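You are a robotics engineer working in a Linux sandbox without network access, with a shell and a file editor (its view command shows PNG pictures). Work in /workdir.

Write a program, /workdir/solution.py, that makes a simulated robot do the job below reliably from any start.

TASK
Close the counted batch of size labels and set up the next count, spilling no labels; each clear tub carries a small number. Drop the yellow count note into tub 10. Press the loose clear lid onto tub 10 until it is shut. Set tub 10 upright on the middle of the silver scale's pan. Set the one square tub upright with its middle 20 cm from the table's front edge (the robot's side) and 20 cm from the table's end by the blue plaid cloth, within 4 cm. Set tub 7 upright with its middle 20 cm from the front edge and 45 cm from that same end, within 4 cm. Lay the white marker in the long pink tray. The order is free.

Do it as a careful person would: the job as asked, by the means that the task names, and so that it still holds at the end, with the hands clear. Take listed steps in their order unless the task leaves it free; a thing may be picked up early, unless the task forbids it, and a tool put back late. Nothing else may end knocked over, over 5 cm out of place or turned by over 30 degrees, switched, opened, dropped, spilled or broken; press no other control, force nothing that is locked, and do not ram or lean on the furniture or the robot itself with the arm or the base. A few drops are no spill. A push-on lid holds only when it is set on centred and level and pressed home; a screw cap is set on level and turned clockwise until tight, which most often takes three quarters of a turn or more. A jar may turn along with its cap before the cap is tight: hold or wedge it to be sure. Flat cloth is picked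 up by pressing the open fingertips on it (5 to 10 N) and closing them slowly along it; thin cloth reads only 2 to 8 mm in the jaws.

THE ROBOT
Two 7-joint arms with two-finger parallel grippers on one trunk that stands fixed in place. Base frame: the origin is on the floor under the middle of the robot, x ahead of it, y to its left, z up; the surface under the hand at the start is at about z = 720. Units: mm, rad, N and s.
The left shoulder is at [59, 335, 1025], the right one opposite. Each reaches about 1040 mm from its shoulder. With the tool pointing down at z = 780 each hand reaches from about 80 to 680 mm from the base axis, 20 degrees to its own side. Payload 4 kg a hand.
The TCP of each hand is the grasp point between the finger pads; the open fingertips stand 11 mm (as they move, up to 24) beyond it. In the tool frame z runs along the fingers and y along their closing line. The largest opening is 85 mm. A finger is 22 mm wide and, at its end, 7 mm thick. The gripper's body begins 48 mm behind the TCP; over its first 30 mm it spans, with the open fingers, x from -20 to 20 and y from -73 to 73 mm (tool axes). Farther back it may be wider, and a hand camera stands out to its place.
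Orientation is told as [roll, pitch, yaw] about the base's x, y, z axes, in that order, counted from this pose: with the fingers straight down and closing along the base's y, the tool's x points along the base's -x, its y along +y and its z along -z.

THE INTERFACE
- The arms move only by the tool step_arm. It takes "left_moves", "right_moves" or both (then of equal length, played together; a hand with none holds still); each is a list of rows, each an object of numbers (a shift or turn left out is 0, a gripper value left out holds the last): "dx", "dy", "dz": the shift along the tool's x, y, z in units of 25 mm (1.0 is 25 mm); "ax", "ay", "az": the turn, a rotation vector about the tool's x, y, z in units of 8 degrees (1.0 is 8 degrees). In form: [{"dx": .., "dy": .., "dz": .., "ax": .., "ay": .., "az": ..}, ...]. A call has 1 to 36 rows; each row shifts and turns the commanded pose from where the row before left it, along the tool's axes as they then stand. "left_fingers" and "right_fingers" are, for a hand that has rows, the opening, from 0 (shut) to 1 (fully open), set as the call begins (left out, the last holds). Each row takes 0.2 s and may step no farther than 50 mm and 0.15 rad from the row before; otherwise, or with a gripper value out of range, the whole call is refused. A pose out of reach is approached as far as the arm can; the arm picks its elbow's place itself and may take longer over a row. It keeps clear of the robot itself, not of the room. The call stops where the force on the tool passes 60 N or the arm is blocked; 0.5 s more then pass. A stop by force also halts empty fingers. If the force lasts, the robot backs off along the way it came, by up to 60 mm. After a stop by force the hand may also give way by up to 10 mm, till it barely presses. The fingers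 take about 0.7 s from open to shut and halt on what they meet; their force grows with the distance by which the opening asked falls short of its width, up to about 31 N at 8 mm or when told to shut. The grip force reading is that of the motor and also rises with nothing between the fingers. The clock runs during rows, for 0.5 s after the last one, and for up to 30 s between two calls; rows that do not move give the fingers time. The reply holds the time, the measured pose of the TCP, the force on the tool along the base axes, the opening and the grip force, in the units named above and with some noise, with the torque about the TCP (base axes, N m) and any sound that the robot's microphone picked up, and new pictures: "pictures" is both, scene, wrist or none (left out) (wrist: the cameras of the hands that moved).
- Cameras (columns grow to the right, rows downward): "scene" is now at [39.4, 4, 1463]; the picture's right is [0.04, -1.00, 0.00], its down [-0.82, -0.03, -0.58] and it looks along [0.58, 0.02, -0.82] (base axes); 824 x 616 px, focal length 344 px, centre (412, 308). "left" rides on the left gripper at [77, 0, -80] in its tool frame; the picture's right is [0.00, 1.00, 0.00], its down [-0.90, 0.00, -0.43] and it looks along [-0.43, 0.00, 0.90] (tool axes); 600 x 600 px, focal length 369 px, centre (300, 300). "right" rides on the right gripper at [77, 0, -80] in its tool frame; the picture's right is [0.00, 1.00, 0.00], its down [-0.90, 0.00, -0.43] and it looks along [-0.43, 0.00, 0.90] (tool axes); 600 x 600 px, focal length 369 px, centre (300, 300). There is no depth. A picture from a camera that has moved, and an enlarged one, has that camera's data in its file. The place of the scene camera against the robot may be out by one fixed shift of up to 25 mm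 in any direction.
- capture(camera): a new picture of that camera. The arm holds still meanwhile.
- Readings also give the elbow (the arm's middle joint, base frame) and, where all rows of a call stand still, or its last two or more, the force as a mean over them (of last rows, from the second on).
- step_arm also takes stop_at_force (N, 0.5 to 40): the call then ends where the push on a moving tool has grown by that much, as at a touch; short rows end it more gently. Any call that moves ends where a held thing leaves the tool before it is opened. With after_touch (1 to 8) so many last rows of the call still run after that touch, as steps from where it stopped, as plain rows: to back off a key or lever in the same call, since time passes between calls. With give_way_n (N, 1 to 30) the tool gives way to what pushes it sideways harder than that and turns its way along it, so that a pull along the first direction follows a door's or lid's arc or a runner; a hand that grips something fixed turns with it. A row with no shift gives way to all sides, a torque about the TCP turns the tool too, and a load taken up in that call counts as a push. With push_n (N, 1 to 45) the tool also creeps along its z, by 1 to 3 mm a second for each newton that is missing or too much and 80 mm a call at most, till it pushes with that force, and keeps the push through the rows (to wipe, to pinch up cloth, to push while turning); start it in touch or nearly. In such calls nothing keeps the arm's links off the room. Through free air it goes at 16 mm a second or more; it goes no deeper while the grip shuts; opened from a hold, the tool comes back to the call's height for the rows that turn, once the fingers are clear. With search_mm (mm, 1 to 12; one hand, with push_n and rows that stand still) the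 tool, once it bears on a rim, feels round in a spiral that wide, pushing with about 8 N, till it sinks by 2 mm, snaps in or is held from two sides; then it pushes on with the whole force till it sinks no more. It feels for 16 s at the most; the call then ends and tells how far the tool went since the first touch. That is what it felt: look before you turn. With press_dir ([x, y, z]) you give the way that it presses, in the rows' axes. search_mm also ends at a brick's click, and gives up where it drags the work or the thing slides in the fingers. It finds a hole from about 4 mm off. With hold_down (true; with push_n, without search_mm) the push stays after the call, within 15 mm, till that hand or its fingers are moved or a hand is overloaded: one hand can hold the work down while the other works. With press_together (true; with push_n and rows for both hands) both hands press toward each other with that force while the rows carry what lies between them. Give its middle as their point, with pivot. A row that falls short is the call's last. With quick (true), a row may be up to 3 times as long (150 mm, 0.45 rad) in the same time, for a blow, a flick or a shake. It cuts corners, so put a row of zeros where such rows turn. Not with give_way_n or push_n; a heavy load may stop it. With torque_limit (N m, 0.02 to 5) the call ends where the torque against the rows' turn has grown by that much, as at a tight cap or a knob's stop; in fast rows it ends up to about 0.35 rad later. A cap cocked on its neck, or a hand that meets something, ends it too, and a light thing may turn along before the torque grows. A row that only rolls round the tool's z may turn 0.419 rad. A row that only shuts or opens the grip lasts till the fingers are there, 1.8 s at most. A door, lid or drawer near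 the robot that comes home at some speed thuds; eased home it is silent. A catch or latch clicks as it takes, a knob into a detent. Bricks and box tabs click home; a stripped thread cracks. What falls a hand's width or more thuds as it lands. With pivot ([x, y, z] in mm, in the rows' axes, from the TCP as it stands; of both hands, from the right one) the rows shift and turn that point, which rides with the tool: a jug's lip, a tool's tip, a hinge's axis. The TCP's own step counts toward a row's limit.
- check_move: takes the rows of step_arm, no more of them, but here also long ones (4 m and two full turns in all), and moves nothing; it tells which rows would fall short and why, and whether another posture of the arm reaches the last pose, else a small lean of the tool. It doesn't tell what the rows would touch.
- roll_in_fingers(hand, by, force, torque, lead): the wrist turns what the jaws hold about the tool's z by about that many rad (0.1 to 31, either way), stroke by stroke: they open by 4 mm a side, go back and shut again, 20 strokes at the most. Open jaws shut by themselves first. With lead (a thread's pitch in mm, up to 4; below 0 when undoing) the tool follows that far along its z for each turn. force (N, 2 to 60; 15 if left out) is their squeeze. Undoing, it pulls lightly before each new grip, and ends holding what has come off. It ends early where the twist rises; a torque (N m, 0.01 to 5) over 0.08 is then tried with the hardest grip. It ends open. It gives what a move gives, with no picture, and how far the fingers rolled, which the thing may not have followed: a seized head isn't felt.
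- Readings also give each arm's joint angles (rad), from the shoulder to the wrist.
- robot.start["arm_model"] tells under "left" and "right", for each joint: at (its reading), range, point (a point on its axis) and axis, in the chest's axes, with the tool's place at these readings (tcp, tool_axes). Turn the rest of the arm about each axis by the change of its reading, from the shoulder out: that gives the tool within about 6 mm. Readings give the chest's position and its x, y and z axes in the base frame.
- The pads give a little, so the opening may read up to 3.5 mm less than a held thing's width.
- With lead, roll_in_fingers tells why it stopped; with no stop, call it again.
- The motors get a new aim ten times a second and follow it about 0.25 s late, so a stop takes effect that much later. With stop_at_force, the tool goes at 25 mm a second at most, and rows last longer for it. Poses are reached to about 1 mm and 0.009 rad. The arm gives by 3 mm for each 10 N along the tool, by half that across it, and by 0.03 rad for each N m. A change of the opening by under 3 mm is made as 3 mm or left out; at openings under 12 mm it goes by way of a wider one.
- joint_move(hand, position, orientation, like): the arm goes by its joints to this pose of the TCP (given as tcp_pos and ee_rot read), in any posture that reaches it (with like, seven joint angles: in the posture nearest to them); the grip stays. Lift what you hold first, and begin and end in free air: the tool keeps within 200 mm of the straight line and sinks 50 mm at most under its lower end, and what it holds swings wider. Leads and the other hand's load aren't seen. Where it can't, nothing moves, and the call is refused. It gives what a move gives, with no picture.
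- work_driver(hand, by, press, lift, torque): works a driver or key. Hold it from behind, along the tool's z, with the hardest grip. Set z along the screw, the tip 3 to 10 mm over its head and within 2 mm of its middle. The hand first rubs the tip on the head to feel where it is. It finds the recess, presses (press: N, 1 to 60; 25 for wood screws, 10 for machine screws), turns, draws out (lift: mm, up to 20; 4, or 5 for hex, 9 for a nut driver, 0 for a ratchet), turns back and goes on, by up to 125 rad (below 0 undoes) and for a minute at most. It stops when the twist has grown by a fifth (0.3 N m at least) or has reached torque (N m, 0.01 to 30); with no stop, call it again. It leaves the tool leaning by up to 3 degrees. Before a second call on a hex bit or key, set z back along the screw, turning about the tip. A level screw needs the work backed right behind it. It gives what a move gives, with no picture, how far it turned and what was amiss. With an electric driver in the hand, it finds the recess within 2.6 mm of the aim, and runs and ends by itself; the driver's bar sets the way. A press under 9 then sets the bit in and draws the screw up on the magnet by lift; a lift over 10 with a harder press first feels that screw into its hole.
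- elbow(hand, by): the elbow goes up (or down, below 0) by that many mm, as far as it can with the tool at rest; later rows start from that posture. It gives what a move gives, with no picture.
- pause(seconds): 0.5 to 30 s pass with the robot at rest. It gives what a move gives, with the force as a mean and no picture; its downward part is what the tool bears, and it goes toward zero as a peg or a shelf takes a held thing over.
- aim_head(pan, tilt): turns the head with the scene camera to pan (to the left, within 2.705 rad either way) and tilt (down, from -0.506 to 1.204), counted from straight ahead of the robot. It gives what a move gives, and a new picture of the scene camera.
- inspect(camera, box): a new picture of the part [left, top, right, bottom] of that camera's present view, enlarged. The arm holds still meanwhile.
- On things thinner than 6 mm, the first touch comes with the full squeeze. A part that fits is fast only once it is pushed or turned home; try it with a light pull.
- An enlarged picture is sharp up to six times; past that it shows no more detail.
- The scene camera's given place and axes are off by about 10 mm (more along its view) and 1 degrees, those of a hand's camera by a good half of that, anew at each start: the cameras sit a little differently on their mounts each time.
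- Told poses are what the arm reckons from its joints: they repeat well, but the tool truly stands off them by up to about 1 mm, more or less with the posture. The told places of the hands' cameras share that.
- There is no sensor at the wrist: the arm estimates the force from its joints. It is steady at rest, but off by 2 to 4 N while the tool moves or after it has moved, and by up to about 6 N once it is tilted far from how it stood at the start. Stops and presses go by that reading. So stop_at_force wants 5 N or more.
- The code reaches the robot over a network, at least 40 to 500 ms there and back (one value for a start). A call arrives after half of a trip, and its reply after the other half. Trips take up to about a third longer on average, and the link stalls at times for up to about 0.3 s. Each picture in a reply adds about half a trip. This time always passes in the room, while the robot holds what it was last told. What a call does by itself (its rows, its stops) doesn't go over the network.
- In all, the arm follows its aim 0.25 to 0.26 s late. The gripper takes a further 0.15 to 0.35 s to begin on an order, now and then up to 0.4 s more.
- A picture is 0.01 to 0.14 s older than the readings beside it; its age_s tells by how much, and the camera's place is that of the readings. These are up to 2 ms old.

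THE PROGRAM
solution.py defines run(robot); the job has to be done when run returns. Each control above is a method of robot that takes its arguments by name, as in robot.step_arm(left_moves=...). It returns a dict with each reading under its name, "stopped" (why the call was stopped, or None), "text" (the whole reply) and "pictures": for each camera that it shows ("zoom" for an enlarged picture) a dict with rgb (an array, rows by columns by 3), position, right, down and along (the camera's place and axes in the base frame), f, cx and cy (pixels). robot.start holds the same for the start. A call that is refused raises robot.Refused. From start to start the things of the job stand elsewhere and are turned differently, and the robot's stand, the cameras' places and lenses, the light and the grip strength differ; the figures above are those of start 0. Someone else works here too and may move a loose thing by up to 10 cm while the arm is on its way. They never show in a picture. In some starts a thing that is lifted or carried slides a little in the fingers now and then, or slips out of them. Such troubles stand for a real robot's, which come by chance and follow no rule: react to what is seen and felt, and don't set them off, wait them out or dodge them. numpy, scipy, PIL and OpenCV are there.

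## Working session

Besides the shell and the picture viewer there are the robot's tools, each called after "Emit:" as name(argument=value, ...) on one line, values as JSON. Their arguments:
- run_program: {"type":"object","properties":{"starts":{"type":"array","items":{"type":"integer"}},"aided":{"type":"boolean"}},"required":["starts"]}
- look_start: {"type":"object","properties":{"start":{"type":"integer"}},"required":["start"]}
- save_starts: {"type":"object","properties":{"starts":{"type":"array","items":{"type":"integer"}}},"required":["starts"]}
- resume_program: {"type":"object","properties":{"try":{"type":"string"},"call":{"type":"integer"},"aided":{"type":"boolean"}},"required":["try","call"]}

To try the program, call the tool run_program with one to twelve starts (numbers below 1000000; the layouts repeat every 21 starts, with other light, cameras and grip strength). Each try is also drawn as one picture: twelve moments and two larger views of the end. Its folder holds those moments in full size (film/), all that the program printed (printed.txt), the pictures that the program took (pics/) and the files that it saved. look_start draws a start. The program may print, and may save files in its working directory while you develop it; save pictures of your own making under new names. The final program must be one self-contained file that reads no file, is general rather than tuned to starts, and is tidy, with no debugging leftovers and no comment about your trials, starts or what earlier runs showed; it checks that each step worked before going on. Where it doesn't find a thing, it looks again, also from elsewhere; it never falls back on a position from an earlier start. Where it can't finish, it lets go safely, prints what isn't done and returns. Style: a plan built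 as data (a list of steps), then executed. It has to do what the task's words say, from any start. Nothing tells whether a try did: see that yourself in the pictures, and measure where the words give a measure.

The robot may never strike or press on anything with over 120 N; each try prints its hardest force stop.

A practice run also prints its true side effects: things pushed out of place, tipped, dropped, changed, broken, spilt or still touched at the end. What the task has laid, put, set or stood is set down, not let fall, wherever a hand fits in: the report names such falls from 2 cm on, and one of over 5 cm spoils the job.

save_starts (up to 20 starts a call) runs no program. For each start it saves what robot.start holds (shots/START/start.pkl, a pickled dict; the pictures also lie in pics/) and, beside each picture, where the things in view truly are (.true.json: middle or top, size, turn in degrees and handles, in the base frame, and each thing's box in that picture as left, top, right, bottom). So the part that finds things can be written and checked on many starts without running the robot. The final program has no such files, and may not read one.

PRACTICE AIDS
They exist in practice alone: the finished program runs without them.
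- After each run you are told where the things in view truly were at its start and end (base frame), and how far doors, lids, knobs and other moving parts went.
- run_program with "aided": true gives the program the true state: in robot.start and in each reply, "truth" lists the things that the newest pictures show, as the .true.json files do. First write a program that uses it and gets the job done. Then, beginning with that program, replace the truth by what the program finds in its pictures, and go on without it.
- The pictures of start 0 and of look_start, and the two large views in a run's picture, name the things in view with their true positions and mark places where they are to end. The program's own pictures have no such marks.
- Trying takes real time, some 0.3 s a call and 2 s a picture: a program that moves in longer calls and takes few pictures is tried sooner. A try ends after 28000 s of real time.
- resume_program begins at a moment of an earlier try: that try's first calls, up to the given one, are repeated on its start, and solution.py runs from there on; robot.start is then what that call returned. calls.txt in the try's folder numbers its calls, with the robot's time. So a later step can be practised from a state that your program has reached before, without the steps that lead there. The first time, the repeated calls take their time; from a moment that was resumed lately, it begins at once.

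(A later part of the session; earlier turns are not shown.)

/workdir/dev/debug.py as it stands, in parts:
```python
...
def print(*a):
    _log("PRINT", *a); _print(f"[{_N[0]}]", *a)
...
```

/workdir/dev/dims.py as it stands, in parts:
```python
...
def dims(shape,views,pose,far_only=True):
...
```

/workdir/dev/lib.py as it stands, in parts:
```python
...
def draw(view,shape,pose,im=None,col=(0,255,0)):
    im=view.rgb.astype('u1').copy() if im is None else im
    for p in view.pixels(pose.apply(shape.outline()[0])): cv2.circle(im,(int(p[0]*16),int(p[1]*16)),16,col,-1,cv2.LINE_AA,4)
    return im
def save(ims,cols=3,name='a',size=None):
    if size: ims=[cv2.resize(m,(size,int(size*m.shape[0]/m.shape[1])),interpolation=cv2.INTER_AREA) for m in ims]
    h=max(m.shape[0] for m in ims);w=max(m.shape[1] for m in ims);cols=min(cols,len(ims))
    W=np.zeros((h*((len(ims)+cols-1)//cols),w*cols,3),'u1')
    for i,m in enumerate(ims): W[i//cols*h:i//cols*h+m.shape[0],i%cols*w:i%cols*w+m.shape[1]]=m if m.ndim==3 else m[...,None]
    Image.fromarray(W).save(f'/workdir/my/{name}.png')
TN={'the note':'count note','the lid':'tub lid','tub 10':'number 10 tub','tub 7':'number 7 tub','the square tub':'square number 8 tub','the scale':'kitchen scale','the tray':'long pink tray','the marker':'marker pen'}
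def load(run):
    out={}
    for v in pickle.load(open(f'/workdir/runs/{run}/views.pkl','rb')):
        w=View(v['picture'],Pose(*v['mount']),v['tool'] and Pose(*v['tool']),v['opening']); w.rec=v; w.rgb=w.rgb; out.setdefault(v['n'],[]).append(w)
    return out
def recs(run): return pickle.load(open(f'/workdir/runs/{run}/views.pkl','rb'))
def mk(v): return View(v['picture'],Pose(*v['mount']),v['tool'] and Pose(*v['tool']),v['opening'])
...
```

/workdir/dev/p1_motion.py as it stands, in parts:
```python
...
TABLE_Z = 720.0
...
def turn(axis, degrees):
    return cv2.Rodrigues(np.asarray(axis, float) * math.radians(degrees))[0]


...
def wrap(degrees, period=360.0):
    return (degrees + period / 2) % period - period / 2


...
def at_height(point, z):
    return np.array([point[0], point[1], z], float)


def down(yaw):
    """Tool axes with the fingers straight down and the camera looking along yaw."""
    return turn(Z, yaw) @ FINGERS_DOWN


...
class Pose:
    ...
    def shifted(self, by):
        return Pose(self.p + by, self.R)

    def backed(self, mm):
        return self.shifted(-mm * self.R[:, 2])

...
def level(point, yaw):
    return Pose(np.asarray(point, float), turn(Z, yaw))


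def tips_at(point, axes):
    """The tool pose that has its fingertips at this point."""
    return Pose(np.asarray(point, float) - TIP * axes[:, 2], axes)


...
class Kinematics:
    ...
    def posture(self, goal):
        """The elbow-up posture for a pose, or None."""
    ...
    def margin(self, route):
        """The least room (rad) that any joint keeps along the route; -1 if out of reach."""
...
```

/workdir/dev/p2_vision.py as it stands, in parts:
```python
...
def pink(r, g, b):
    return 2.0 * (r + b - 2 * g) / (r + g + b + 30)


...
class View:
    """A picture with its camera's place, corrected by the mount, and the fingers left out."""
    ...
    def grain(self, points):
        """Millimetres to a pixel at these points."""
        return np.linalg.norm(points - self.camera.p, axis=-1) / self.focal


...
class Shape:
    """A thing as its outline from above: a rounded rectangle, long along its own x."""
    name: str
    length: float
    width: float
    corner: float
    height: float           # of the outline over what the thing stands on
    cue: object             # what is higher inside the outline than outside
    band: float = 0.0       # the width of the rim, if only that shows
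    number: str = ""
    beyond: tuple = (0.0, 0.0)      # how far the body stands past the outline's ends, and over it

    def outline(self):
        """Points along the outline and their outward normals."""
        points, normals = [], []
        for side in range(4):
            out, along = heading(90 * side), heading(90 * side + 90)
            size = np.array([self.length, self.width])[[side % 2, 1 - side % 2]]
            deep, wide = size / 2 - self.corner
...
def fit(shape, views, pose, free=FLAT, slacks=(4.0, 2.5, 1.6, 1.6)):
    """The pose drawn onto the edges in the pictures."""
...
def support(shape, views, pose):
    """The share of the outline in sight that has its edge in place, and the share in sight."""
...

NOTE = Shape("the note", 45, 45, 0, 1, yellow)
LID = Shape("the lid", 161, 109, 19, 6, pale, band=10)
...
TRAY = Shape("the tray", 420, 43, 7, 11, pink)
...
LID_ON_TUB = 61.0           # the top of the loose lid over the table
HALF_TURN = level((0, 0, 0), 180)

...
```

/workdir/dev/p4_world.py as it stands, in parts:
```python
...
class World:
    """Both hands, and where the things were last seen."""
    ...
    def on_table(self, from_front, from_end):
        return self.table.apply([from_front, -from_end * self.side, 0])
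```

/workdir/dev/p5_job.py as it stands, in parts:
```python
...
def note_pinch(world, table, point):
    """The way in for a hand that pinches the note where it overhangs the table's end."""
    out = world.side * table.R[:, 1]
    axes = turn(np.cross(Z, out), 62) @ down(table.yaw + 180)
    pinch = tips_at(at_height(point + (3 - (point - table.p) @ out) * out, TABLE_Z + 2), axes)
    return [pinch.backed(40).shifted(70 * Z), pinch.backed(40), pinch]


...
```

```bash
cd /workdir && cat dev/p5_job.py; cat dev/debug.py dev/lib.py dev/build.sh dev/t1.py
```

```text
# ---------------------------------------------------------------- taking and setting down

HOVER = 110.0


@dataclass
class Grip:
    hold: Pose              # the tool in the thing's frame
    opening: float          # with which the jaws come up to the thing
    widths: tuple           # what they read once they have it
    cost: float
    feel: bool = False      # the fingertips first feel for the surface under them


def wall_grips(shape, pose):
    """An open tub is pinched by the middle of a wall, best the one toward the robot."""
    for side, flip, lean in product(range(4), (90, -90), (0, -12, 12, -25, 25)):
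        out = heading(90 * side)
        half = (shape.length, shape.width)[side % 2] / 2 - 3.5
        axes = turn(np.cross(Z, out), 11) @ turn(out, lean) @ down(90 * side + flip)
        cost = abs(lean) / 15 + half / 40 + 3 * (pose.R @ out)[0]
        yield Grip(tips_at(half * out + 20 * axes[:, 2], axes), 28, (3, 11), cost)


def rim_grips(shape, pose):
    """The lid, and the tub under it, are pinched by the lid's raised rim, best a long side."""
    for side, flip in product(range(4), (90, -90)):
        half = (shape.length, shape.width)[side % 2] / 2 - 5
        hold = tips_at(half * heading(90 * side) - 5.3 * Z, down(90 * side + flip))
        yield Grip(hold, 26, (8, 15), half / 8, feel=True)


def barrel_grips(shape, pose):
    """The marker is taken across its barrel, with the fingertips just clear of the table."""
    for flip, roll, lean in product((0, 180), (0, -8, 8, -15, 15), (0, -12, 12, -22, 22, -32, 32)):
        axes = turn(X, roll) @ turn(Y, lean) @ down(flip)
        lowest = abs(axes[2, :2]) @ (11, 19)
        tips = 8 * X + axes[:, 2] * (shape.height - lowest) / -axes[2, 2]
        yield Grip(tips_at(tips, axes), 24, (9.5, 17), abs(roll) / 7 + (lean / 18) ** 2, feel=True)


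GRIPS = {TUB_7: wall_grips, SQUARE_TUB: wall_grips, LID: rim_grips, SHUT_TUB: rim_grips,
         MARKER: barrel_grips}


@dataclass
class Carry:
    hand: Hand
    grip: Grip
    way: list               # the thing's poses from over its place to over the goal
    goal: Pose


def ways_over(world, shape, goal):
    """Ways for the thing, each as low as what stands in between allows, with their costs.

    It is best drawn toward the table's front first, out from among its neighbours."""
    start, underside = world.where[shape], shape.underside()
    front = -world.table.R[:, 0]
    pull = min(150.0, (goal.p - start.p) @ front)
    lowest = max(start.p[2] + 18, goal.p[2] + 10)
    for cost, via in [(2, [])] + [(0, [start.shifted(pull * front)])] * int(pull > 30):
        for z in np.arange(lowest, lowest + 90, 6):
            way = [level(at_height(pose.p, z), pose.yaw) for pose in (start, *via, goal)]
            swept = np.array([pose.apply(underside) for pose in spaced(way, 12, 8)])
            if world.room(swept, [shape]) > 8:
                yield cost + (z - lowest) / 8 + abs(wrap(goal.yaw - start.yaw)) / 90, way
                break


def plan_carry(world, shape, goals):
    """The easiest hand, grip, way and goal, such that the arm reaches and the hand hits nothing."""
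    start = world.where[shape]
    ways = [(cost, way, goal) for goal in goals for cost, way in ways_over(world, shape, goal)]
    options = []
    for hand, grip in product(world.hands, GRIPS[shape](shape, start)):
        approach = [(start @ grip.hold).backed(HOVER), start @ grip.hold]
        room = world.hand_room(approach, grip.opening, [shape, *world.under(shape, start)])
        if room > 1 and hand.reaches(approach):
            for cost, way, goal in ways:
                stretch = sum(norm((pose @ grip.hold).p - hand.shoulder) for pose in (start, goal))
                twist = abs(wrap(approach[1].facing - hand.rest.facing))
                cost += grip.cost + stretch / 400 + twist / 300 + max(0.0, 12 - room) / 3
                options.append((cost, Carry(hand, grip, way, goal)))
    options.sort(key=lambda option: option[0])
    for least_room, (_, plan) in product((8, 1), options):
        route = [pose @ plan.grip.hold for pose in (start, *plan.way, plan.goal)]
        route = [route[0].backed(HOVER), *route, route[-1].backed(60)]
        apart_from = [shape, *world.under(shape, plan.goal)]
        if (world.hand_room(route[2:], plan.grip.opening, apart_from) > least_room
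                and plan.hand.reaches(route)):
            return plan
    raise Trouble(f"no hand can bring {shape.name} to its place")


def fetch(world, shape, plan):
    """Takes the thing and carries it along the way; gives the tool's pose in the thing's frame."""
    hand, grip = world.use(plan.hand), plan.grip
    hand.travel((world.where[shape] @ grip.hold).backed(HOVER), grip.opening)
    pose = world.confirm(shape, hand)
    grasp = pose @ grip.hold
    hand.move(grasp.backed(35))
    if grip.feel:
        hand.feel(grasp)
        hand.move(hand.pose.shifted(0.7 * Z))
    else:
        hand.move(grasp, stride=10, stop_at_force=8)
    hold = pose.inverse() @ hand.pose
    if not grip.widths[0] < hand.grip(0) < grip.widths[1]:
        raise Trouble(f"the jaws read {hand.opening:.1f} mm on {shape.name}")
    hand.taken_at = hand.pose
    hand.move(level(at_height(pose.p, plan.way[0].p[2]), pose.yaw) @ hold, stride=8)
    hand.move(*(pose @ hold for pose in plan.way[1:]), stride=20)
    if not grip.widths[0] < hand.opening < grip.widths[1]:
        hand.taken_at = None
        raise Trouble(f"{shape.name} is no longer in the jaws")
    return hold


def release(hand, opening):
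    hand.taken_at = None
    hand.grip(opening)
    hand.move(hand.pose.backed(30), stride=10)


def transfer(world, shape, goals, onto=None):
    """Brings a thing, just seen, to the easiest of these poses that is free."""
    goals = [goal for goal in goals if set(world.under(shape, goal)) <= {onto}]
    if not goals:
        raise Trouble(f"the place for {shape.name} is taken")
    plan = plan_carry(world, shape, goals)
    landing = plan.goal @ fetch(world, shape, plan)
    plan.hand.move(landing.shifted(10 * Z), stride=10)
    plan.hand.lower(landing, early=10)
    release(plan.hand, 19 if shape is MARKER else plan.grip.opening)
    world.where[shape] = plan.goal
    if shape in world.numbered:
        world.numbered[shape] = plan.goal.p


def stands_at(pose, point, mm):
    return norm((pose.p - point)[:2]) < mm and abs(pose.p[2] - point[2]) < 6 and pose.tilt < 4


# ---------------------------------------------------------------- the note

NOTE_INSET = 6.0            # the note's middle lies this far inside the table's end to be pinched


def note_pinch(world, table, point):
    """The way in for a hand that pinches the note where it overhangs the table's end."""
    out = world.side * table.R[:, 1]
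    axes = turn(np.cross(Z, out), 62) @ down(table.yaw + 180)
    pinch = tips_at(at_height(point + (3 - (point - table.p) @ out) * out, TABLE_Z + 2), axes)
    return [pinch.backed(40).shifted(70 * Z), pinch.backed(40), pinch]


def slide_note(world, hand):
    """Slides the note under shut fingertips until it overhangs the table's end."""
    note, table = world.where[NOTE], world.table
    for from_front, yaw in product((100, 140, 180, 220, 60), (180, 135, 90, 225, 45)):
        goal = level(world.on_table(from_front, NOTE_INSET) + Z,
                     note.yaw + wrap(table.yaw - note.yaw, 90))
        end = tips_at(world.on_table(from_front, NOTE_INSET + 8), down(table.yaw + yaw * world.side))
        route = [(note @ goal.inverse() @ end).backed(HOVER), note @ goal.inverse() @ end, end]
        if (hand.reaches(note_pinch(world, table, goal.p)) and hand.reaches(route)
                and world.hand_room(route, 0) > 5):
            break
    else:
        raise Trouble("the note has no free way to the table's end")
    hand.travel(route[0], 0)
    start = world.confirm(NOTE, hand) @ goal.inverse() @ end
    hand.move(start.backed(15))
    hand.feel(start)
    world.where[NOTE] = goal
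    hand.follow([Pose(at_height(end.p, hand.pose.p[2]), end.R)], 15, push_n=4)
    hand.move(hand.pose.backed(30), stride=10)


def take_note(world, hand):
    for _ in range(3):
        note = world.locate(NOTE, hand)
        table = fit(world.corner, [world.last_view], world.table)
        inset = world.side * (table.p - note.p) @ table.R[:, 1]
        route = note_pinch(world, table, note.p)
        if inset < NOTE_INSET + 4 and abs(wrap(note.yaw - table.yaw, 90)) < 15 and hand.reaches(route):
            break
        slide_note(world, hand)
    else:
        raise Trouble("the note does not slide to the table's end")
    hand.travel(route[0].shifted(60 * Z), 30)
    hand.move(*route[:2])
    hand.move(route[2], stride=10, stop_at_force=8)
    width = hand.grip(0)
    if not 0.5 < width < 5:
        raise Trouble(f"the jaws read {width:.1f} mm on the note")
    inward = -world.side * table.R[:, 1]
    hand.taken_at = route[2].shifted(100 * inward + 15 * Z)
    hand.move(route[2].shifted(15 * Z), stride=10)
    hand.move(route[2].shifted(100 * inward + 60 * Z), stride=20)
    hand.move(Pose(at_height(note.p + 130 * inward, TABLE_Z + 130), down(table.yaw + 180)), stride=25)


def drop_note(world):
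    hand = world.hands[int(world.side < 0)]
    tub = world.locate(TUB_10, hand)
    take_note(world, hand)
    for moved in (False, True):
        ways = [[hand.pose, *(Pose(tub.p + rise * Z, down(tub.yaw + yaw)) for rise in (100, 22))]
                for yaw in (0, 180, 90, 270)]
        ways.sort(key=lambda way: way[0].gap(way[1])[1])
        way = max(ways, key=lambda way: min(hand.arm.margin(way), 0.15))
        hand.move(way[1], stride=25)
        try:
            world.confirm(TUB_10, hand)
            break
        except Trouble:
            if moved:
                raise
            tub = world.locate(TUB_10, hand)
    world.where[NOTE] = level(at_height(hand.pose.p, TABLE_Z + NOTE.height), 0)
    hand.move(way[2], stride=15, stop_at_force=8)
    if hand.opening < 0.5:
        raise Trouble("the note is no longer in the jaws")
    release(hand, 28)
    views = [world.look_at(tub.p, hand)]
    for guess in search(NOTE, views, world.where[NOTE].p, 160, (-45, 45)):
        note, share = match(NOTE, views, guess)
        if share > 0.6 and TUB_10.distance(tub, note.p) > 0:
            world.where[NOTE] = note
            raise Trouble("the note lies beside tub 10")
    del world.where[NOTE]


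def note_dropped(world):
    return NOTE not in world.where


# ---------------------------------------------------------------- the lid

def lid_seats(tub):
    seat = level(at_height(tub.p, TABLE_Z + LID_ON_TUB), tub.yaw)
    return [seat, seat @ HALF_TURN]


def lid_is_seated(world):
    lid, seat = world.where[LID], lid_seats(world.where[TUB_10])[0]
    return stands_at(lid, seat.p, 3.5) and abs(wrap(lid.yaw - seat.yaw, 180)) < 3


def set_lid_on(world):
    """Lays the lid on tub 10, after a look that shows both the held lid and the tub's rim."""
    plan = plan_carry(world, LID, lid_seats(world.where[TUB_10]))
    hand, hold = plan.hand, fetch(world, LID, plan)
    aside = 23 * hold.R[:, 0] + 22 * heading(bearing(hold.p)) + 45 * Z
    hand.move(plan.goal @ hold.shifted(aside), stride=15)
    views = [hand.look()]
    expected = hand.pose @ hold.inverse()
    lid = fit(LID, views, expected)
    tub, share = match(TUB_10, views, world.where[TUB_10], loose=False)
    if support(LID, views, lid)[0] < 0.6:
        raise Trouble("the lid has shifted in the fingers")
    if share < 0.6:
        raise Trouble("tub 10 is no longer where it was")
    world.where[TUB_10] = tub
    seat = min(lid_seats(tub), key=lambda pose: pose.gap(lid)[1])
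    landing = seat @ lid.inverse() @ hand.pose
    hand.move(landing.shifted(25 * Z), landing.shifted(10 * Z), stride=10)
    hand.settle(landing.shifted(10 * Z))
    world.where[LID] = seat
    hand.lower(landing.shifted(1.5 * Z), early=4)
    release(hand, 24)


def press_lid(world):
    """Presses the middle of the lid till it is heard to snap."""
    lid = world.where[LID]
    hand = world.use(world.hand_for(lid.p))
    presses = [tips_at(lid.p - 5.3 * Z, down(hand.pose.facing + yaw)) for yaw in (0, 45, -45, 90, -90, 180)]
    press = max(presses, key=lambda pose: hand.reaches([pose]))
    hand.travel(press.backed(HOVER), 0)
    world.confirm(LID, hand)
    hand.move(press.backed(15))
    hand.feel(press)
    for force in (15, 30, 38):
        snapped = "snap" in hand.step([{}] * 5, push_n=force)["text"]
        if snapped:
            break
    hand.move(hand.pose.backed(30), stride=10)
    if not snapped:
        raise Trouble("the lid did not snap")
    world.where[SHUT_TUB] = level(at_height(lid.p, TABLE_Z + SHUT_TUB.height), lid.yaw)
    del world.where[LID], world.where[TUB_10]


def shut_tub(world):
    lid = world.locate(LID)
    if lid.p[2] < TABLE_Z + 30:
        world.locate(TUB_10)
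    set_lid_on(world)
    world.locate(LID)
    if not lid_is_seated(world):
        raise Trouble("the lid lies off the tub's rim")
    press_lid(world)


def tub_is_shut(world):
    return SHUT_TUB in world.where


# ---------------------------------------------------------------- the other steps

def pan_middle(world):
    return world.where[SCALE].apply([-18, 0, SHUT_TUB.height])


def weigh_tub(world):
    goals = [level(pan_middle(world), world.where[SCALE].yaw + yaw) for yaw in (0, 180, 90, 270)]
    transfer(world, SHUT_TUB, goals, SCALE)


def tub_is_on_scale(world):
    world.locate(SCALE)
    return stands_at(world.locate(SHUT_TUB), pan_middle(world), 10)


def set_tub(world, shape, from_front, from_end):
    point = world.on_table(from_front, from_end) + shape.height * Z
    transfer(world, shape, [level(point, world.where[shape].yaw + yaw) for yaw in (0, 30, -30)])


def tub_is_set(world, shape, from_front, from_end):
    return stands_at(world.locate(shape), world.on_table(from_front, from_end) + shape.height * Z, 18)


def lay_marker(world):
    tray = world.where[TRAY]
    goals = [tray @ level((along, 0, 0), yaw) for along in (0, 45, -45, 90, -90) for yaw in (0, 180)]
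    transfer(world, MARKER, goals, TRAY)


def marker_is_in_tray(world):
    tray = world.locate(TRAY)
    marker = tray.inverse() @ world.locate(MARKER)
    return bool(np.all(abs(marker.apply([[-52, 0, 0], [77, 0, 0]])[:, :2]) < (205, 13)))


# ---------------------------------------------------------------- the plan

@dataclass
class Step:
    words: str
    act: object
    check: object           # looks, and tells whether the step's aim holds
    arguments: tuple = ()
    needs: object = None    # the act of a step that has to be done before


PLAN = [
    Step("drop the note into tub 10", drop_note, note_dropped),
    Step("press the lid onto tub 10", shut_tub, tub_is_shut, needs=drop_note),
    Step("set tub 10 on the scale", weigh_tub, tub_is_on_scale, needs=shut_tub),
    Step("set the square tub in its place", set_tub, tub_is_set, (SQUARE_TUB, 200, 200)),
    Step("set tub 7 in its place", set_tub, tub_is_set, (TUB_7, 200, 450)),
    Step("lay the marker in the tray", lay_marker, marker_is_in_tray),
]
TRIES = 5


def attempt(world, words, task):
    """What the task gives; after a trouble the hand lets go and None is given."""
    for action in (task, lambda: world.working and world.working.let_go()):
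        try:
            result = action()
            return result if action is task else None
        except (Trouble, world.link.robot.Refused) as trouble:
            print(f"{words}: {trouble}")
    return None


def perform(world, step):
    for tries in range(TRIES + 1):
        holds = attempt(world, step.words, lambda: bool(step.check(world, *step.arguments)))
        if holds:
            return True
        if holds is not None and tries < TRIES:
            attempt(world, step.words, lambda: step.act(world, *step.arguments))
    return False


def run(robot):
    world = World(robot)
    undone = list(PLAN)
    if any(attempt(world, "look over the table", world.take_stock) for _ in range(3)):
        for _ in range(2):
            undone = []
            for step in PLAN:
                if step.needs in [other.act for other in undone] or not perform(world, step):
                    undone.append(step)
    attempt(world, "take the hands away", lambda: world.use(None))
    for step in undone:
        print(f"Not done: {step.words}.")
    if not undone:
        print("All steps are done.")


# ==== development only: log of calls and findings
import pickle, traceback, time as _time
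np.set_printoptions(precision=1, suppress=True, linewidth=200)
_TN = {'the note':'count note','the lid':'tub lid','tub 10':'number 10 tub','tub 10 with its lid':'tub lid','tub 7':'number 7 tub','the square tub':'square number 8 tub','the scale':'kitchen scale','the tray':'long pink tray','the marker':'marker pen'}
_L = []; _V = []; _T = {}; _N = [0]; _W = []; _OUT = []
def _log(*a):
    _L.append(f"[{_N[0]}] " + " ".join(str(x) for x in a))
_print = print
def print(*a):
    _log("PRINT", *a); _print(f"[{_N[0]}]", *a)
_call = Link.__call__
def _logged(self, control, **k):
    o = _call(self, control, **k); _N[0] += 1
    if o.get('truth') is not None:
        _T.clear(); _T.update({t['name']: t for t in o['truth']})
    side = k.get('hand') or k.get('camera') or ('left' if 'left_moves' in k else 'right')
    if control in ('step_arm', 'joint_move'):
        extra = [l[:160] for l in o['text'].split('\n') if not l.startswith(('left_','right_','chest','head','time_s','pictures','left joints','right joints'))]
        opt = {a: (round(b, 2) if isinstance(b, float) else b) for a, b in k.items() if a in ('stop_at_force','push_n', side+'_fingers')}
        _log(f"t{o['time_s']:.0f}", control[:5], side[0], len(k.get(side+'_moves', ())), opt or '', np.array(o[side+'_tcp_pos']), np.degrees(o[side+'_ee_rot']).round(), 'w', o[side+'_grip_width'], 'F', o[side+'_force'], extra or '')
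    return o
Link.__call__ = _logged
_vinit = View.__init__
def _view(self, picture, mount=None, tool=None, opening=OPEN):
    _vinit(self, picture, mount, tool, opening); self.n = _N[0]
    if mount is not None and not any(v['picture'] is picture for v in _V):
        _V.append(dict(n=_N[0], picture=picture, mount=(mount.p, mount.R), tool=tool and (tool.p, tool.R), opening=opening, truth=dict(_T), fits=[]))
    self.rec = next((v for v in _V if v['picture'] is picture), None)
View.__init__ = _view
def _err(shape, pose):
    t = _T.get(_TN.get(shape.name))
    if not t: return ''
    return f"ERR {pose.p[:2] - t['centre'][:2]} {wrap(pose.yaw - 90 - (t.get('yaw') or 0), 90):.1f} truez {t['centre'][2]} tilt {t.get('tilt')}"
_support = support
def support(shape, views, pose):
    r = _support(shape, views, pose)
    if len(views) == 1:
        _log('   fit', shape.name, pose.p, f"yaw {pose.yaw:.1f} tilt {pose.tilt:.1f} s {r[0]:.2f} v {r[1]:.2f}", _err(shape, pose) if r[0] > .5 else '')
        views[0].rec['fits'].append((shape.name, pose.p, pose.R, r))
    return r
_read = read_number
def read_number(view, frame):
    r = _read(view, frame); _log('   number', r); view.rec['fits'].append(('sticker', frame.p, frame.R, r)); return r
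_stock = World.take_stock
def _stocked(self):
    _W.append(self); r = _stock(self)
    for h in self.hands: _log('mount', h.side, h.mount.p, np.degrees(rotvec(h.mount.R)))
    _log('table', self.table.p, round(self.table.yaw, 2), self.side)
    for s, p in self.where.items(): _log('survey', s.name, p.p, round(p.yaw, 1))
    return r
World.take_stock = _stocked
_perform = perform
def perform(world, step):
    _log('=====', step.words); return _perform(world, step)
_run = run
def run(robot):
    try:
        _run(robot)
    except Exception:
        print(traceback.format_exc())
    finally:
        open('log.txt', 'w').write("\n".join(_L) + "\n")
        pickle.dump(_V, open('views.pkl', 'wb'))
        _print('calls', _N[0], 'cpu', round(_time.process_time()))
import pickle,time,sys,glob,os
from PIL import Image
for _f in sorted(glob.glob('/workdir/dev/p[0-9]_*.py')): exec(compile(open(_f).read(),_f,'exec'))
np.set_printoptions(precision=2,suppress=True,linewidth=200)
def draw(view,shape,pose,im=None,col=(0,255,0)):
    im=view.rgb.astype('u1').copy() if im is None else im
    for p in view.pixels(pose.apply(shape.outline()[0])): cv2.circle(im,(int(p[0]*16),int(p[1]*16)),16,col,-1,cv2.LINE_AA,4)
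    return im
def save(ims,cols=3,name='a',size=None):
    if size: ims=[cv2.resize(m,(size,int(size*m.shape[0]/m.shape[1])),interpolation=cv2.INTER_AREA) for m in ims]
    h=max(m.shape[0] for m in ims);w=max(m.shape[1] for m in ims);cols=min(cols,len(ims))
    W=np.zeros((h*((len(ims)+cols-1)//cols),w*cols,3),'u1')
    for i,m in enumerate(ims): W[i//cols*h:i//cols*h+m.shape[0],i%cols*w:i%cols*w+m.shape[1]]=m if m.ndim==3 else m[...,None]
    Image.fromarray(W).save(f'/workdir/my/{name}.png')
TN={'the note':'count note','the lid':'tub lid','tub 10':'number 10 tub','tub 7':'number 7 tub','the square tub':'square number 8 tub','the scale':'kitchen scale','the tray':'long pink tray','the marker':'marker pen'}
def load(run):
    out={}
    for v in pickle.load(open(f'/workdir/runs/{run}/views.pkl','rb')):
        w=View(v['picture'],Pose(*v['mount']),v['tool'] and Pose(*v['tool']),v['opening']); w.rec=v; w.rgb=w.rgb; out.setdefault(v['n'],[]).append(w)
    return out
def recs(run): return pickle.load(open(f'/workdir/runs/{run}/views.pkl','rb'))
def mk(v): return View(v['picture'],Pose(*v['mount']),v['tool'] and Pose(*v['tool']),v['opening'])
def ortho(view,pose,hx,hy,k=3):
    P=pose.apply(grid(np.arange(hx,-hx,-1/k),np.arange(hy,-hy,-1/k))); px=view.pixels(P).astype('f4')
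    return cv2.remap(view.rgb,px,None,cv2.INTER_CUBIC).clip(0,255).astype('u1')
def oline(im,shape,hx,hy,k=3):
    im=im.copy()
    for p in shape.outline()[0]: cv2.circle(im,(int((hy-p[1])*k*16),int((hx-p[0])*k*16)),14,(0,255,0),-1,cv2.LINE_AA,4)
    return im
#!/bin/sh
# build.sh [extra files...]: parts + extras -> solution.py
cd /workdir; cat dev/p[0-9]_*.py "$@" > solution.py; python3 -m pyflakes solution.py 2>/dev/null | head; python3 -c "import ast;ast.parse(open('solution.py').read())"; wc -l solution.py
exec(open('dev/lib.py').read())
class R: pass
r=R(); r.start=pickle.load(open('shots/8/start.pkl','rb')); w=World(r)
for h in w.hands:
    print(h.side,'rest',h.arm.posture(h.rest),h.arm.margin([h.rest]))
    for a,b,d,y in SURVEY:
        t=time.time(); p=h.vantage(np.array([a,b*h.sign,720.]),d,y*h.sign); print(p.p,round(p.facing),round(p.tilt),h.arm.posture(p),round(time.time()-t,2))
for pt in ((590,310,721),(490,70,778),(800,256,792),(878,-34,764),(784,58,727),(380,494,721),(330,-20,778)):
    for h in w.hands:
        try: p=h.vantage(np.array(pt,float),230,100*h.sign); print(pt,h.side,p.p,round(p.facing),round(p.tilt),'cam',p.apply(CAMERA))
        except Trouble as e: print(pt,e)
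w.table=level((380,550,720),0)
w.where={NOTE:level((590,310,721),19),LID:level((550,-70,726),0),TUB_10:level((487,70,778),9),TUB_7:level((878,-34,764),-11),SQUARE_TUB:level((800,256,792),0),SCALE:level((520,-250,738),180),TRAY:level((675,-185,731),90),MARKER:level((777,49,727),53)}
def tr(shape,goals,onto=()):
    t=time.time(); pl=plan_carry(w,shape,goals); h,g,goal=pl.hand,pl.grip,pl.goal; p=w.where[shape]@g.hold
    print(shape.name,h.side,p.p,round(p.facing),'z axis',p.R[:,2],'goal',goal.p,round(goal.yaw),[q.p for q in pl.way],round(time.time()-t,2)); w.where[shape]=goal
tr(LID,lid_seats(w.where[TUB_10])); w.where[SHUT_TUB]=w.where.pop(LID); del w.where[TUB_10]
tr(SHUT_TUB,[level(pan_middle(w),y) for y in (0,180,90,270)],[SCALE])
tr(SQUARE_TUB,[level(w.on_table(200,200)+72*Z,y) for y in (0,30,-30)])
tr(TUB_7,[level(w.on_table(200,450)+44*Z,y-11) for y in (0,30,-30)])
tr(MARKER,[w.where[TRAY]@level((a,0,0),y) for a in (0,45,-45,90,-90) for y in (0,180)],[TRAY])
```

View /workdir/start0/pics/000_scene.png

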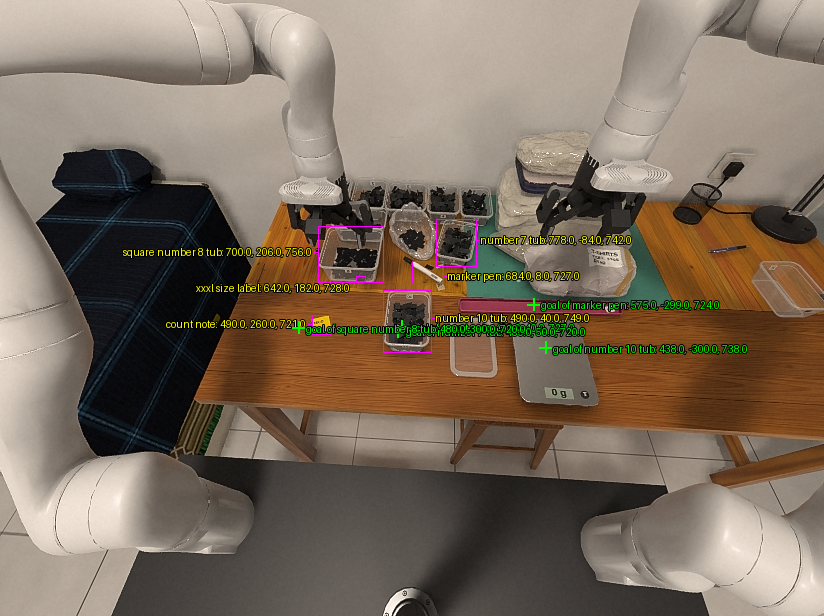

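```bash
cd /workdir && ls runs; ls runs/013_start8 | head -20; cat > dev/t2.py <<'EOF'
exec(open('dev/lib.py').read())
class R: pass
r=R(); r.start=pickle.load(open('shots/8/start.pkl','rb')); w=World(r)
h=w.hands[0]; w.side=1
print(h.arm.low,h.arm.high)
for tx,ty in ((280,450),(280,500),(280,550),(380,450),(380,550)):
  w.table=level((tx,ty,720),0)
  for ff in (60,100,140,180,220):
    route=note_pinch(w,w.table,w.on_table(ff,6)+Z)
    above=Pose(at_height(route[0].p,900),route[0].R)
    print(tx,ty,ff,route[2].p, round(h.arm.margin([above,*route]),2), round(h.arm.margin(route),2), h.arm.posture(route[2]))
EOF
python3 dev/t2.py
```

```text
003_start1
004_start10
005_start10
006_start10
007_start10
008_start10
009_start10
010_start10
011_start8
012_start0
012_start11
012_start17
012_start3
012_start4
012_start8
013_start8
calls.txt
film
film.png
log.txt
pics
printed.txt
solution.py
views.pkl
[-3.05 -2.2  -3.05  0.03 -3.05 -2.04 -3.05] [3.05 2.2  3.05 2.53 3.05 2.04 3.05]
280 450 60 [340.   474.46 733.41] 0.5 0.6 [-1.38  1.37 -0.68  1.56  0.06  1.25  0.81]
280 450 100 [380.   474.46 733.41] 0.48 0.58 [-1.3   1.39 -0.69  1.47  0.02  1.28  0.79]
280 450 140 [420.   474.46 733.41] 0.46 0.55 [-1.22  1.41 -0.7   1.37 -0.02  1.31  0.76]
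280 450 180 [460.   474.46 733.41] 0.43 0.51 [-1.15  1.44 -0.71  1.25 -0.05  1.36  0.73]
280 450 220 [500.   474.46 733.41] 0.38 0.46 [-1.07  1.47 -0.72  1.11 -0.07  1.42  0.69]
280 500 60 [340.   524.46 733.41] 0.36 0.45 [-1.39  1.39 -0.68  1.39  0.07  1.4   0.84]
280 500 100 [380.   524.46 733.41] 0.34 0.43 [-1.31  1.42 -0.69  1.3   0.04  1.43  0.8 ]
280 500 140 [420.   524.46 733.41] 0.31 0.4 [-1.23  1.44 -0.69  1.19  0.01  1.47  0.77]
280 500 180 [460.   524.46 733.41] 0.27 0.35 [-1.15  1.48 -0.7   1.07 -0.02  1.52  0.74]
280 500 220 [500.   524.46 733.41] 0.22 0.29 [-1.07  1.52 -0.72  0.92 -0.04  1.58  0.7 ]
280 550 60 [340.   574.46 733.41] 0.21 0.3 [-1.39  1.43 -0.68  1.2   0.09  1.56  0.86]
280 550 100 [380.   574.46 733.41] 0.18 0.27 [-1.31  1.46 -0.68  1.1   0.06  1.59  0.82]
280 550 140 [420.   574.46 733.41] 0.15 0.23 [-1.23  1.49 -0.7   0.98  0.03  1.64  0.79]
280 550 180 [460.   574.46 733.41] 0.09 0.17 [-1.15  1.53 -0.71  0.84  0.01  1.69  0.75]
280 550 220 [500.   574.46 733.41] 0.01 0.07 [-1.05  1.59 -0.73  0.66 -0.01  1.78  0.71]
380 450 60 [440.   474.46 733.41] 0.44 0.53 [-1.18  1.42 -0.7   1.31 -0.03  1.34  0.74]
380 450 100 [480.   474.46 733.41] 0.41 0.49 [-1.11  1.45 -0.71  1.18 -0.06  1.39  0.71]
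380 450 140 [520.   474.46 733.41] 0.36 0.43 [-1.03  1.49 -0.72  1.03 -0.08  1.45  0.67]
380 450 180 [560.   474.46 733.41] 0.28 0.35 [-0.94  1.54 -0.73  0.86 -0.09  1.53  0.63]
380 450 220 [600.   474.46 733.41] 0.1 0.1 [-0.84  1.6  -0.75  0.63 -0.1   1.65  0.59]
380 550 60 [440.   574.46 733.41] 0.12 0.2 [-1.19  1.51 -0.7   0.92  0.02  1.66  0.77]
380 550 100 [480.   574.46 733.41] 0.06 0.13 [-1.1   1.56 -0.72  0.75 -0.    1.73  0.73]
380 550 140 [520.   574.46 733.41] -0.13 -0.13 [-1.    1.62 -0.74  0.54 -0.01  1.83  0.69]
380 550 180 [560.   574.46 733.41] -1.0 -1.0 [-0.83  1.75 -0.8   0.1  -0.    2.06  0.65]
380 550 220 [600.   574.46 733.41] -1.0 -1.0 None
```

```bash
cd /workdir && cat > dev/t2.py <<'EOF'
exec(open('dev/lib.py').read())
class R: pass
r=R(); r.start=pickle.load(open('shots/8/start.pkl','rb')); w=World(r)
h=w.hands[0]; w.side=1
def note_pinch(world, table, point, skew):
    out = world.side * table.R[:, 1]
    axes = turn(Z, -skew*world.side) @ turn(np.cross(Z, out), 62) @ down(table.yaw + 180)
    pinch = tips_at(at_height(point + (3 - (point - table.p) @ out) * out, TABLE_Z + 2), axes)
    return [pinch.backed(40).shifted(70 * Z), pinch.backed(40), pinch]
for tx,ty in ((330,550),(380,550),(400,570)):
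  w.table=level((tx,ty,720),0)
  for ff in (45,70,100):
    s=''
    for skew in (-15,0,15):
      route=note_pinch(w,w.table,w.on_table(ff,6)+Z,skew)
      above=Pose(at_height(route[0].p,900),route[0].R)
      s+=f'  skew {skew} z{route[2].R[:,2]} {h.arm.margin([above,*route]):.2f}'
    print(tx,ty,ff,s)
R=recs('013_start8')
ims=[]
for v in R:
    f=[x for x in v['fits'] if x[0]=='the tray']
    if f and len(ims)<2:
        w=mk(v); best=max(f,key=lambda x:x[3][0]); print(v['n'],best[1],best[3]); ims.append(draw(w,TRAY,Pose(best[1],best[2])))
save(ims,2)
EOF
python3 dev/t2.py
```

```text
330 550 45   skew -15 z[ 0.23 -0.85 -0.47] 0.43  skew 0 z[ 0.   -0.88 -0.47] 0.19  skew 15 z[-0.23 -0.85 -0.47] -0.04
330 550 70   skew -15 z[ 0.23 -0.85 -0.47] 0.43  skew 0 z[ 0.   -0.88 -0.47] 0.17  skew 15 z[-0.23 -0.85 -0.47] -0.08
330 550 100   skew -15 z[ 0.23 -0.85 -0.47] 0.42  skew 0 z[ 0.   -0.88 -0.47] 0.14  skew 15 z[-0.23 -0.85 -0.47] -0.16
380 550 45   skew -15 z[ 0.23 -0.85 -0.47] 0.42  skew 0 z[ 0.   -0.88 -0.47] 0.14  skew 15 z[-0.23 -0.85 -0.47] -0.15
380 550 70   skew -15 z[ 0.23 -0.85 -0.47] 0.42  skew 0 z[ 0.   -0.88 -0.47] 0.11  skew 15 z[-0.23 -0.85 -0.47] -0.23
380 550 100   skew -15 z[ 0.23 -0.85 -0.47] 0.40  skew 0 z[ 0.   -0.88 -0.47] 0.06  skew 15 z[-0.23 -0.85 -0.47] -1.00
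400 570 45   skew -15 z[ 0.23 -0.85 -0.47] 0.35  skew 0 z[ 0.   -0.88 -0.47] 0.03  skew 15 z[-0.23 -0.85 -0.47] -1.00
400 570 70   skew -15 z[ 0.23 -0.85 -0.47] 0.34  skew 0 z[ 0.   -0.88 -0.47] -0.02  skew 15 z[-0.23 -0.85 -0.47] -1.00
400 570 100   skew -15 z[ 0.23 -0.85 -0.47] 0.32  skew 0 z[ 0.   -0.88 -0.47] -0.21  skew 15 z[-0.23 -0.85 -0.47] -1.00
114 [ 677.32 -216.94  731.  ] (0.6764705882352942, 0.6538461538461539)
116 [ 678.29 -182.03  731.  ] (0.75, 0.6923076923076923)
```

View /workdir/my/a.png

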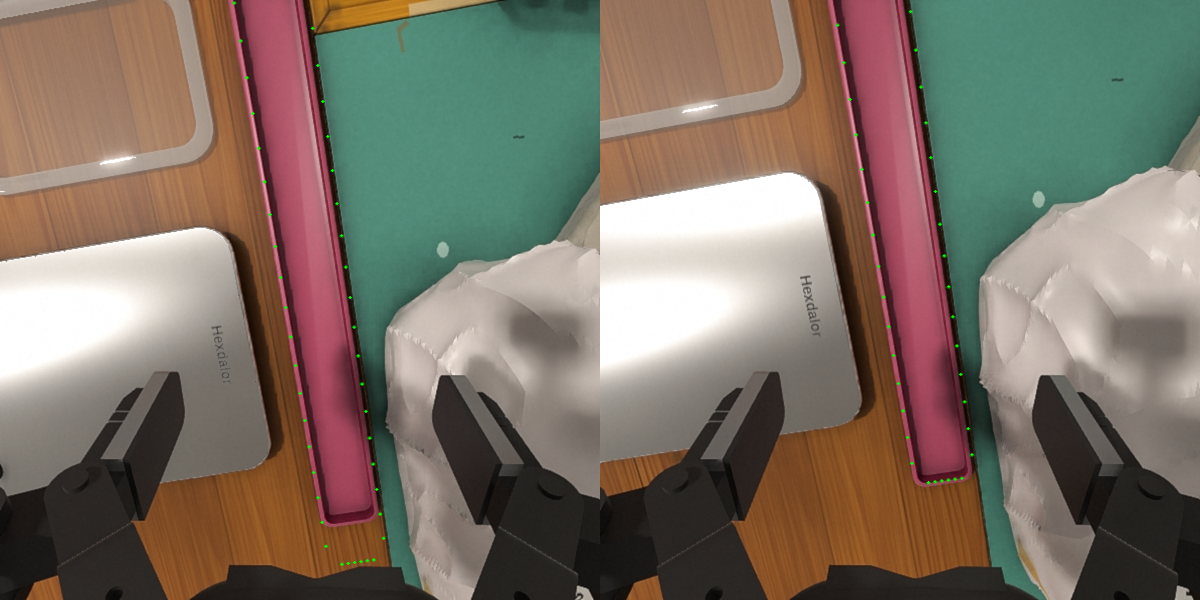

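```bash
cd /workdir && cat dev/v1.py && cat dev/dims.py
```

```text
exec(open('dev/lib.py').read())
M=pickle.load(open('dev/mounts.pkl','rb'))
def mnt(x): return Pose(np.array(x[:3]),cv2.Rodrigues(np.radians(x[3:6]))[0])
for st in (8,3,17,4,11,0):
    log=pickle.load(open(f'runs/012_start{st}/log.pkl','rb'))
    tr={t['name']:t for l in log for t in l[5]}
    V=[View(l[2],mnt(M[st,l[1]]),Pose(l[3],l[4])) for l in log]
    S=[V[i] for i in (0,1,4,6,7,8,11,14)]
    print('start',st)
    for sh in (NOTE,LID,TUB_10,TUB_7,SQUARE_TUB,SCALE,TRAY,MARKER):
        t=time.time(); c=search(sh,S,(640,0,720+sh.height),(380,560),count=3); t1=time.time()-t
        T=tr.get(TN[sh.name]); out=''
        for p in c:
            q=fit(sh,S,p); s=support(sh,S,q)
            d=q.p[:2]-T['centre'][:2] if T else q.p[:2]
            out+=f" | {d[0]:6.1f} {d[1]:6.1f} {wrap(q.yaw-90-((T or {}).get('yaw') or 0),180):5.1f} s{s[0]:.2f} v{s[1]:.2f}"
        print(f'  {sh.name:15s}{t1:4.1f}s',out)
exec(open('dev/lib.py').read())
def dims(shape,views,pose,far_only=True):
    for it in range(6):
        P,N=shape.outline(); rows=[];offs=[];ws=[]
        for v in views:
            o,s=edge_offsets(shape,v,pose,3.5 if it<2 else 2)
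            ray=P-pose.inverse().apply(v.camera.p); k=np.sum(N*ray,1)/ray[:,2]
            sense=N-np.outer(k,Z)
            dc=-(abs(N[:,0])+abs(N[:,1])-1)
            rows.append(np.c_[sense,np.cross(P,sense)[:,2]/100,abs(N[:,0])/2,abs(N[:,1])/2,dc]); offs.append(o)
            ws.append(np.clip(np.nan_to_num(s)/.25,0,1)/v.grain(pose.p)**2*((k<0.05)|(not far_only)))
        A,o,w=map(np.concatenate,(rows,offs,ws)); t=w
        for _ in range(10):
            x=np.linalg.solve((A.T*t)@A+0.05*np.eye(7),(A.T*t)@o); t=w/(1+((A@x-o)/0.6)**2)**2
        pose=pose@level(x[:3],np.degrees(x[3]/100)); shape=replace(shape,length=shape.length+x[4],width=shape.width+x[5],corner=max(0,shape.corner+x[6]) if shape.corner else 0)
    r=(A@x-o)[w>0]
    return f"L {shape.length:.1f} W {shape.width:.1f} r {shape.corner:.1f} z {pose.p[2]-720:.1f} pos {pose.p[:2]} mad {np.median(abs(r)):.2f}"
R=recs('013_start8')
V=[mk(v) for v in R if v['n']<=68 and v['tool']]; V2=[mk(v) for v in R if 109<v['n']<=134 and v['tool']]
pos={NOTE:((590,310),19),LID:((550,-70),0),TUB_10:((487,70),9),TUB_7:((878,-34),-11),SQUARE_TUB:((800,256),0),SCALE:((520,-250),0),TRAY:((675,-185),90),MARKER:((776,47),53)}
for sh,(c,y) in pos.items(): print(sh.name.ljust(15),dims(sh,V+(V2 if sh not in(NOTE,SQUARE_TUB) else []),level((*c,720+sh.height),y)))
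M=pickle.load(open('dev/mounts.pkl','rb'))
def mnt(x): return Pose(np.array(x[:3]),cv2.Rodrigues(np.radians(x[3:6]))[0])
for st in (4,11,3):
    log=pickle.load(open(f'runs/012_start{st}/log.pkl','rb')); tr={t['name']:t for l in log for t in l[5]}
    W=[View(l[2],mnt(M[st,l[1]]),Pose(l[3],l[4])) for l in log]
    for sh in (NOTE,LID,TUB_10,SCALE,TRAY):
        t=tr[TN[sh.name]]; print(st,sh.name.ljust(15),dims(sh,W,level((*t['centre'][:2],720+sh.height),19 if sh is NOTE else t['yaw']+90+90*(sh is TRAY))),t['centre'])
B={v['n']:v for v in R}
ims=[]
for n,sh,c,y,hx,hy,k in ((30,TUB_10,(486.3,69.5),9.4,90,65,4),(42,NOTE,(589.5,309),19.3,30,30,8),(63,SQUARE_TUB,(799,255),0,90,90,4)):
    ims.append(oline(ortho(mk(B[n]),level((*c,720+sh.height),y),hx,hy,k),sh,hx,hy,k))
save(ims,3)
ims=[oline(ortho(mk(B[n]),level((675,-185,731),90),225,32,4),TRAY,225,32,4).transpose(1,0,2) for n in (114,121,425)]
save(ims,1,'b')
```

```bash
cd /workdir && python3 - <<'EOF'
import re
s=open('dev/p2_vision.py').read()
s=s.replace("    return 2.0 * (r + b - 2 * g) / (r + g + b + 30)\n","    return np.clip(5 * np.minimum(b - g, r - b) / (r + 25), 0, 0.7)\n")
s=s.replace('''    beyond: tuple = (0.0, 0.0) ''','''    beyond: tuple = (0.0, 2.0) ''')
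old=s[s.index('NOTE = Shape('):s.index('HALF_TURN = level')]
new='''NOTE = Shape("the note", 47, 46, 0, 1, yellow)
LID = Shape("the lid", 161.5, 109.7, 22, 4, pale, band=10)
TUB_10 = Shape("tub 10", 158, 106.3, 20.5, 56.5, pale, band=4.5, number="10")
TUB_7 = Shape("tub 7", 158, 105, 20.5, 41, pale, band=4.5, number="7")
SQUARE_TUB = Shape("the square tub", 159, 159, 20.5, 69.2, pale, band=4.5)
SHUT_TUB = replace(LID, name="tub 10 with its lid", height=58)
SCALE = Shape("the scale", 220, 170, 20.5, 17.5, grey)
TRAY = Shape("the tray", 418, 41, 7, 10, pink)
MARKER = Shape("the marker", 107, 14.4, 0, 7, pale, beyond=(30, 7))
LID_ON_TUB = 59.0           # the height of the loose lid's outline over the table
'''
s=s.replace(old,new)
open('dev/p2_vision.py','w').write(s)
EOF
cat > dev/v2.py <<'EOF'
exec(open('dev/lib.py').read())
src=open('dev/dims.py').read(); exec(src[src.index('def dims'):src.index("R=recs")])
M=pickle.load(open('dev/mounts.pkl','rb'))
def mnt(x): return Pose(np.array(x[:3]),cv2.Rodrigues(np.radians(x[3:6]))[0])
for st in (8,3,17,4,11,0):
    log=pickle.load(open(f'runs/012_start{st}/log.pkl','rb'))
    tr={t['name']:t for l in log for t in l[5]}
    V=[View(l[2],mnt(M[st,l[1]]),Pose(l[3],l[4])) for l in log]
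    T=tr[TN[TRAY.name]]; g=level((*T['centre'][:2],730),T['yaw']+180 if abs(wrap(T['yaw'],180))>45 else T['yaw']+90)
    print(st,T['centre'],T['size'],T['yaw'],dims(TRAY,V,g))
    s=''
    for v in V:
        q=fit(TRAY,[v],g); sp=support(TRAY,[v],q)
        if sp[1]>.8: s+=f' | {(q.p-g.p)[:2].round(1)} s{sp[0]:.2f} g{v.grain(g.p):.1f}'
    print('   ',s)
EOF
python3 dev/v2.py
```

```text
8 [675.0, -185.0, 725.0] [420.0, 43.0, 11.0] -90.0 L 420.8 W 41.9 r 7.0 z 7.4 pos [ 676.84 -185.48] mad 0.20
     | [-0.3  0.4] s0.64 g1.1 | [-0.   1.4] s0.83 g1.0
3 [575.0, -185.0, 725.0] [420.0, 43.0, 11.0] -90.0 L 420.1 W 43.3 r 7.0 z 7.5 pos [ 576.3  -185.25] mad 0.19
     | [-2.2 -0.4] s0.90 g1.3 | [ 1.1 -0.2] s0.57 g0.9 | [0.2 0.9] s0.88 g1.0 | [1.1 0.2] s0.78 g0.9
17 [576.0, -185.0, 725.0] [420.0, 43.0, 11.0] -90.0 L 422.6 W 42.7 r 7.0 z 6.9 pos [ 575.55 -186.14] mad 0.20
     | [-2.2 -1. ] s0.90 g1.2 | [-2.3 -0.2] s0.98 g0.9 | [-2.   0.6] s1.00 g1.0 | [-0.3 -0. ] s0.95 g0.9
4 [625.0, -285.0, 725.0] [420.0, 43.0, 11.0] -90.0 L 419.6 W 43.3 r 7.0 z 6.1 pos [ 625.91 -286.12] mad 0.21
     | [-3.4 -1.3] s0.87 g1.4 | [-1.8  1.4] s0.86 g1.2
11 [625.0, -235.0, 725.0] [420.0, 43.0, 11.0] -90.0 L 419.5 W 43.1 r 7.0 z 7.8 pos [ 625.49 -234.98] mad 0.20
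     | [-3.2 -0.6] s0.96 g1.3 | [-0.9  1.7] s0.82 g1.1
0 [575.0, -299.0, 725.0] [420.0, 43.0, 11.0] 92.0 L 419.9 W 42.9 r 7.0 z 7.6 pos [ 576.5  -298.52] mad 0.20
     | [-1.1  1.2] s0.90 g1.3 | [-0.   3.8] s1.00 g1.2
```

```bash
cd /workdir && python3 - <<'EOF'
import json,glob
for st in (0,8):
    seen={}
    for f in glob.glob(f'shots/{st}/pics/*.true.json'):
        d=json.load(open(f)); d=d if isinstance(d,list) else d.get('things',d)
        for t in d: seen[t['name']]=t
    print(st)
    for n,t in seen.items():
        if st==0 or 'tray' in n or 'bag' in n or 'slip' in n: print('  ',n,t.get('centre'),t.get('size'),t.get('yaw'))
EOF
ls runs/013_start8/film | head -20
```

```text
0
   count note [490.0, 260.0, 721.0] None None
   number 10 tub [490.0, 40.0, 749.0] [107.0, 159.0, 58.0] -90.0
   kitchen scale pan None [146.0, 140.0] -90.0
   marker pen [684.0, 8.0, 727.0] [14.0, 14.0, 129.0] -37.0
   pen tray None [412.0, 35.0] 92.0
   number 7 tub [778.0, -84.0, 742.0] [105.0, 158.0, 44.0] -101.0
   square number 8 tub [700.0, 206.0, 756.0] [159.0, 159.0, 72.0] -90.0
   xxxl size label [659.0, 199.0, 729.0] None None
   xxl size label [651.0, 198.0, 727.0] None None
8
   pen tray None [412.0, 35.0] -90.0
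   long pink tray [675.0, -185.0, 725.0] [420.0, 43.0, 11.0] -90.0
   count slip [676.0, -3.0, 724.0] None None
00_0s.png
01_46s.png
02_90s.png
03_134s.png
04_192s.png
05_249s.png
06_350s.png
07_439s.png
08_628s.png
09_872s.png
10_978s.png
11_1121s.png
```

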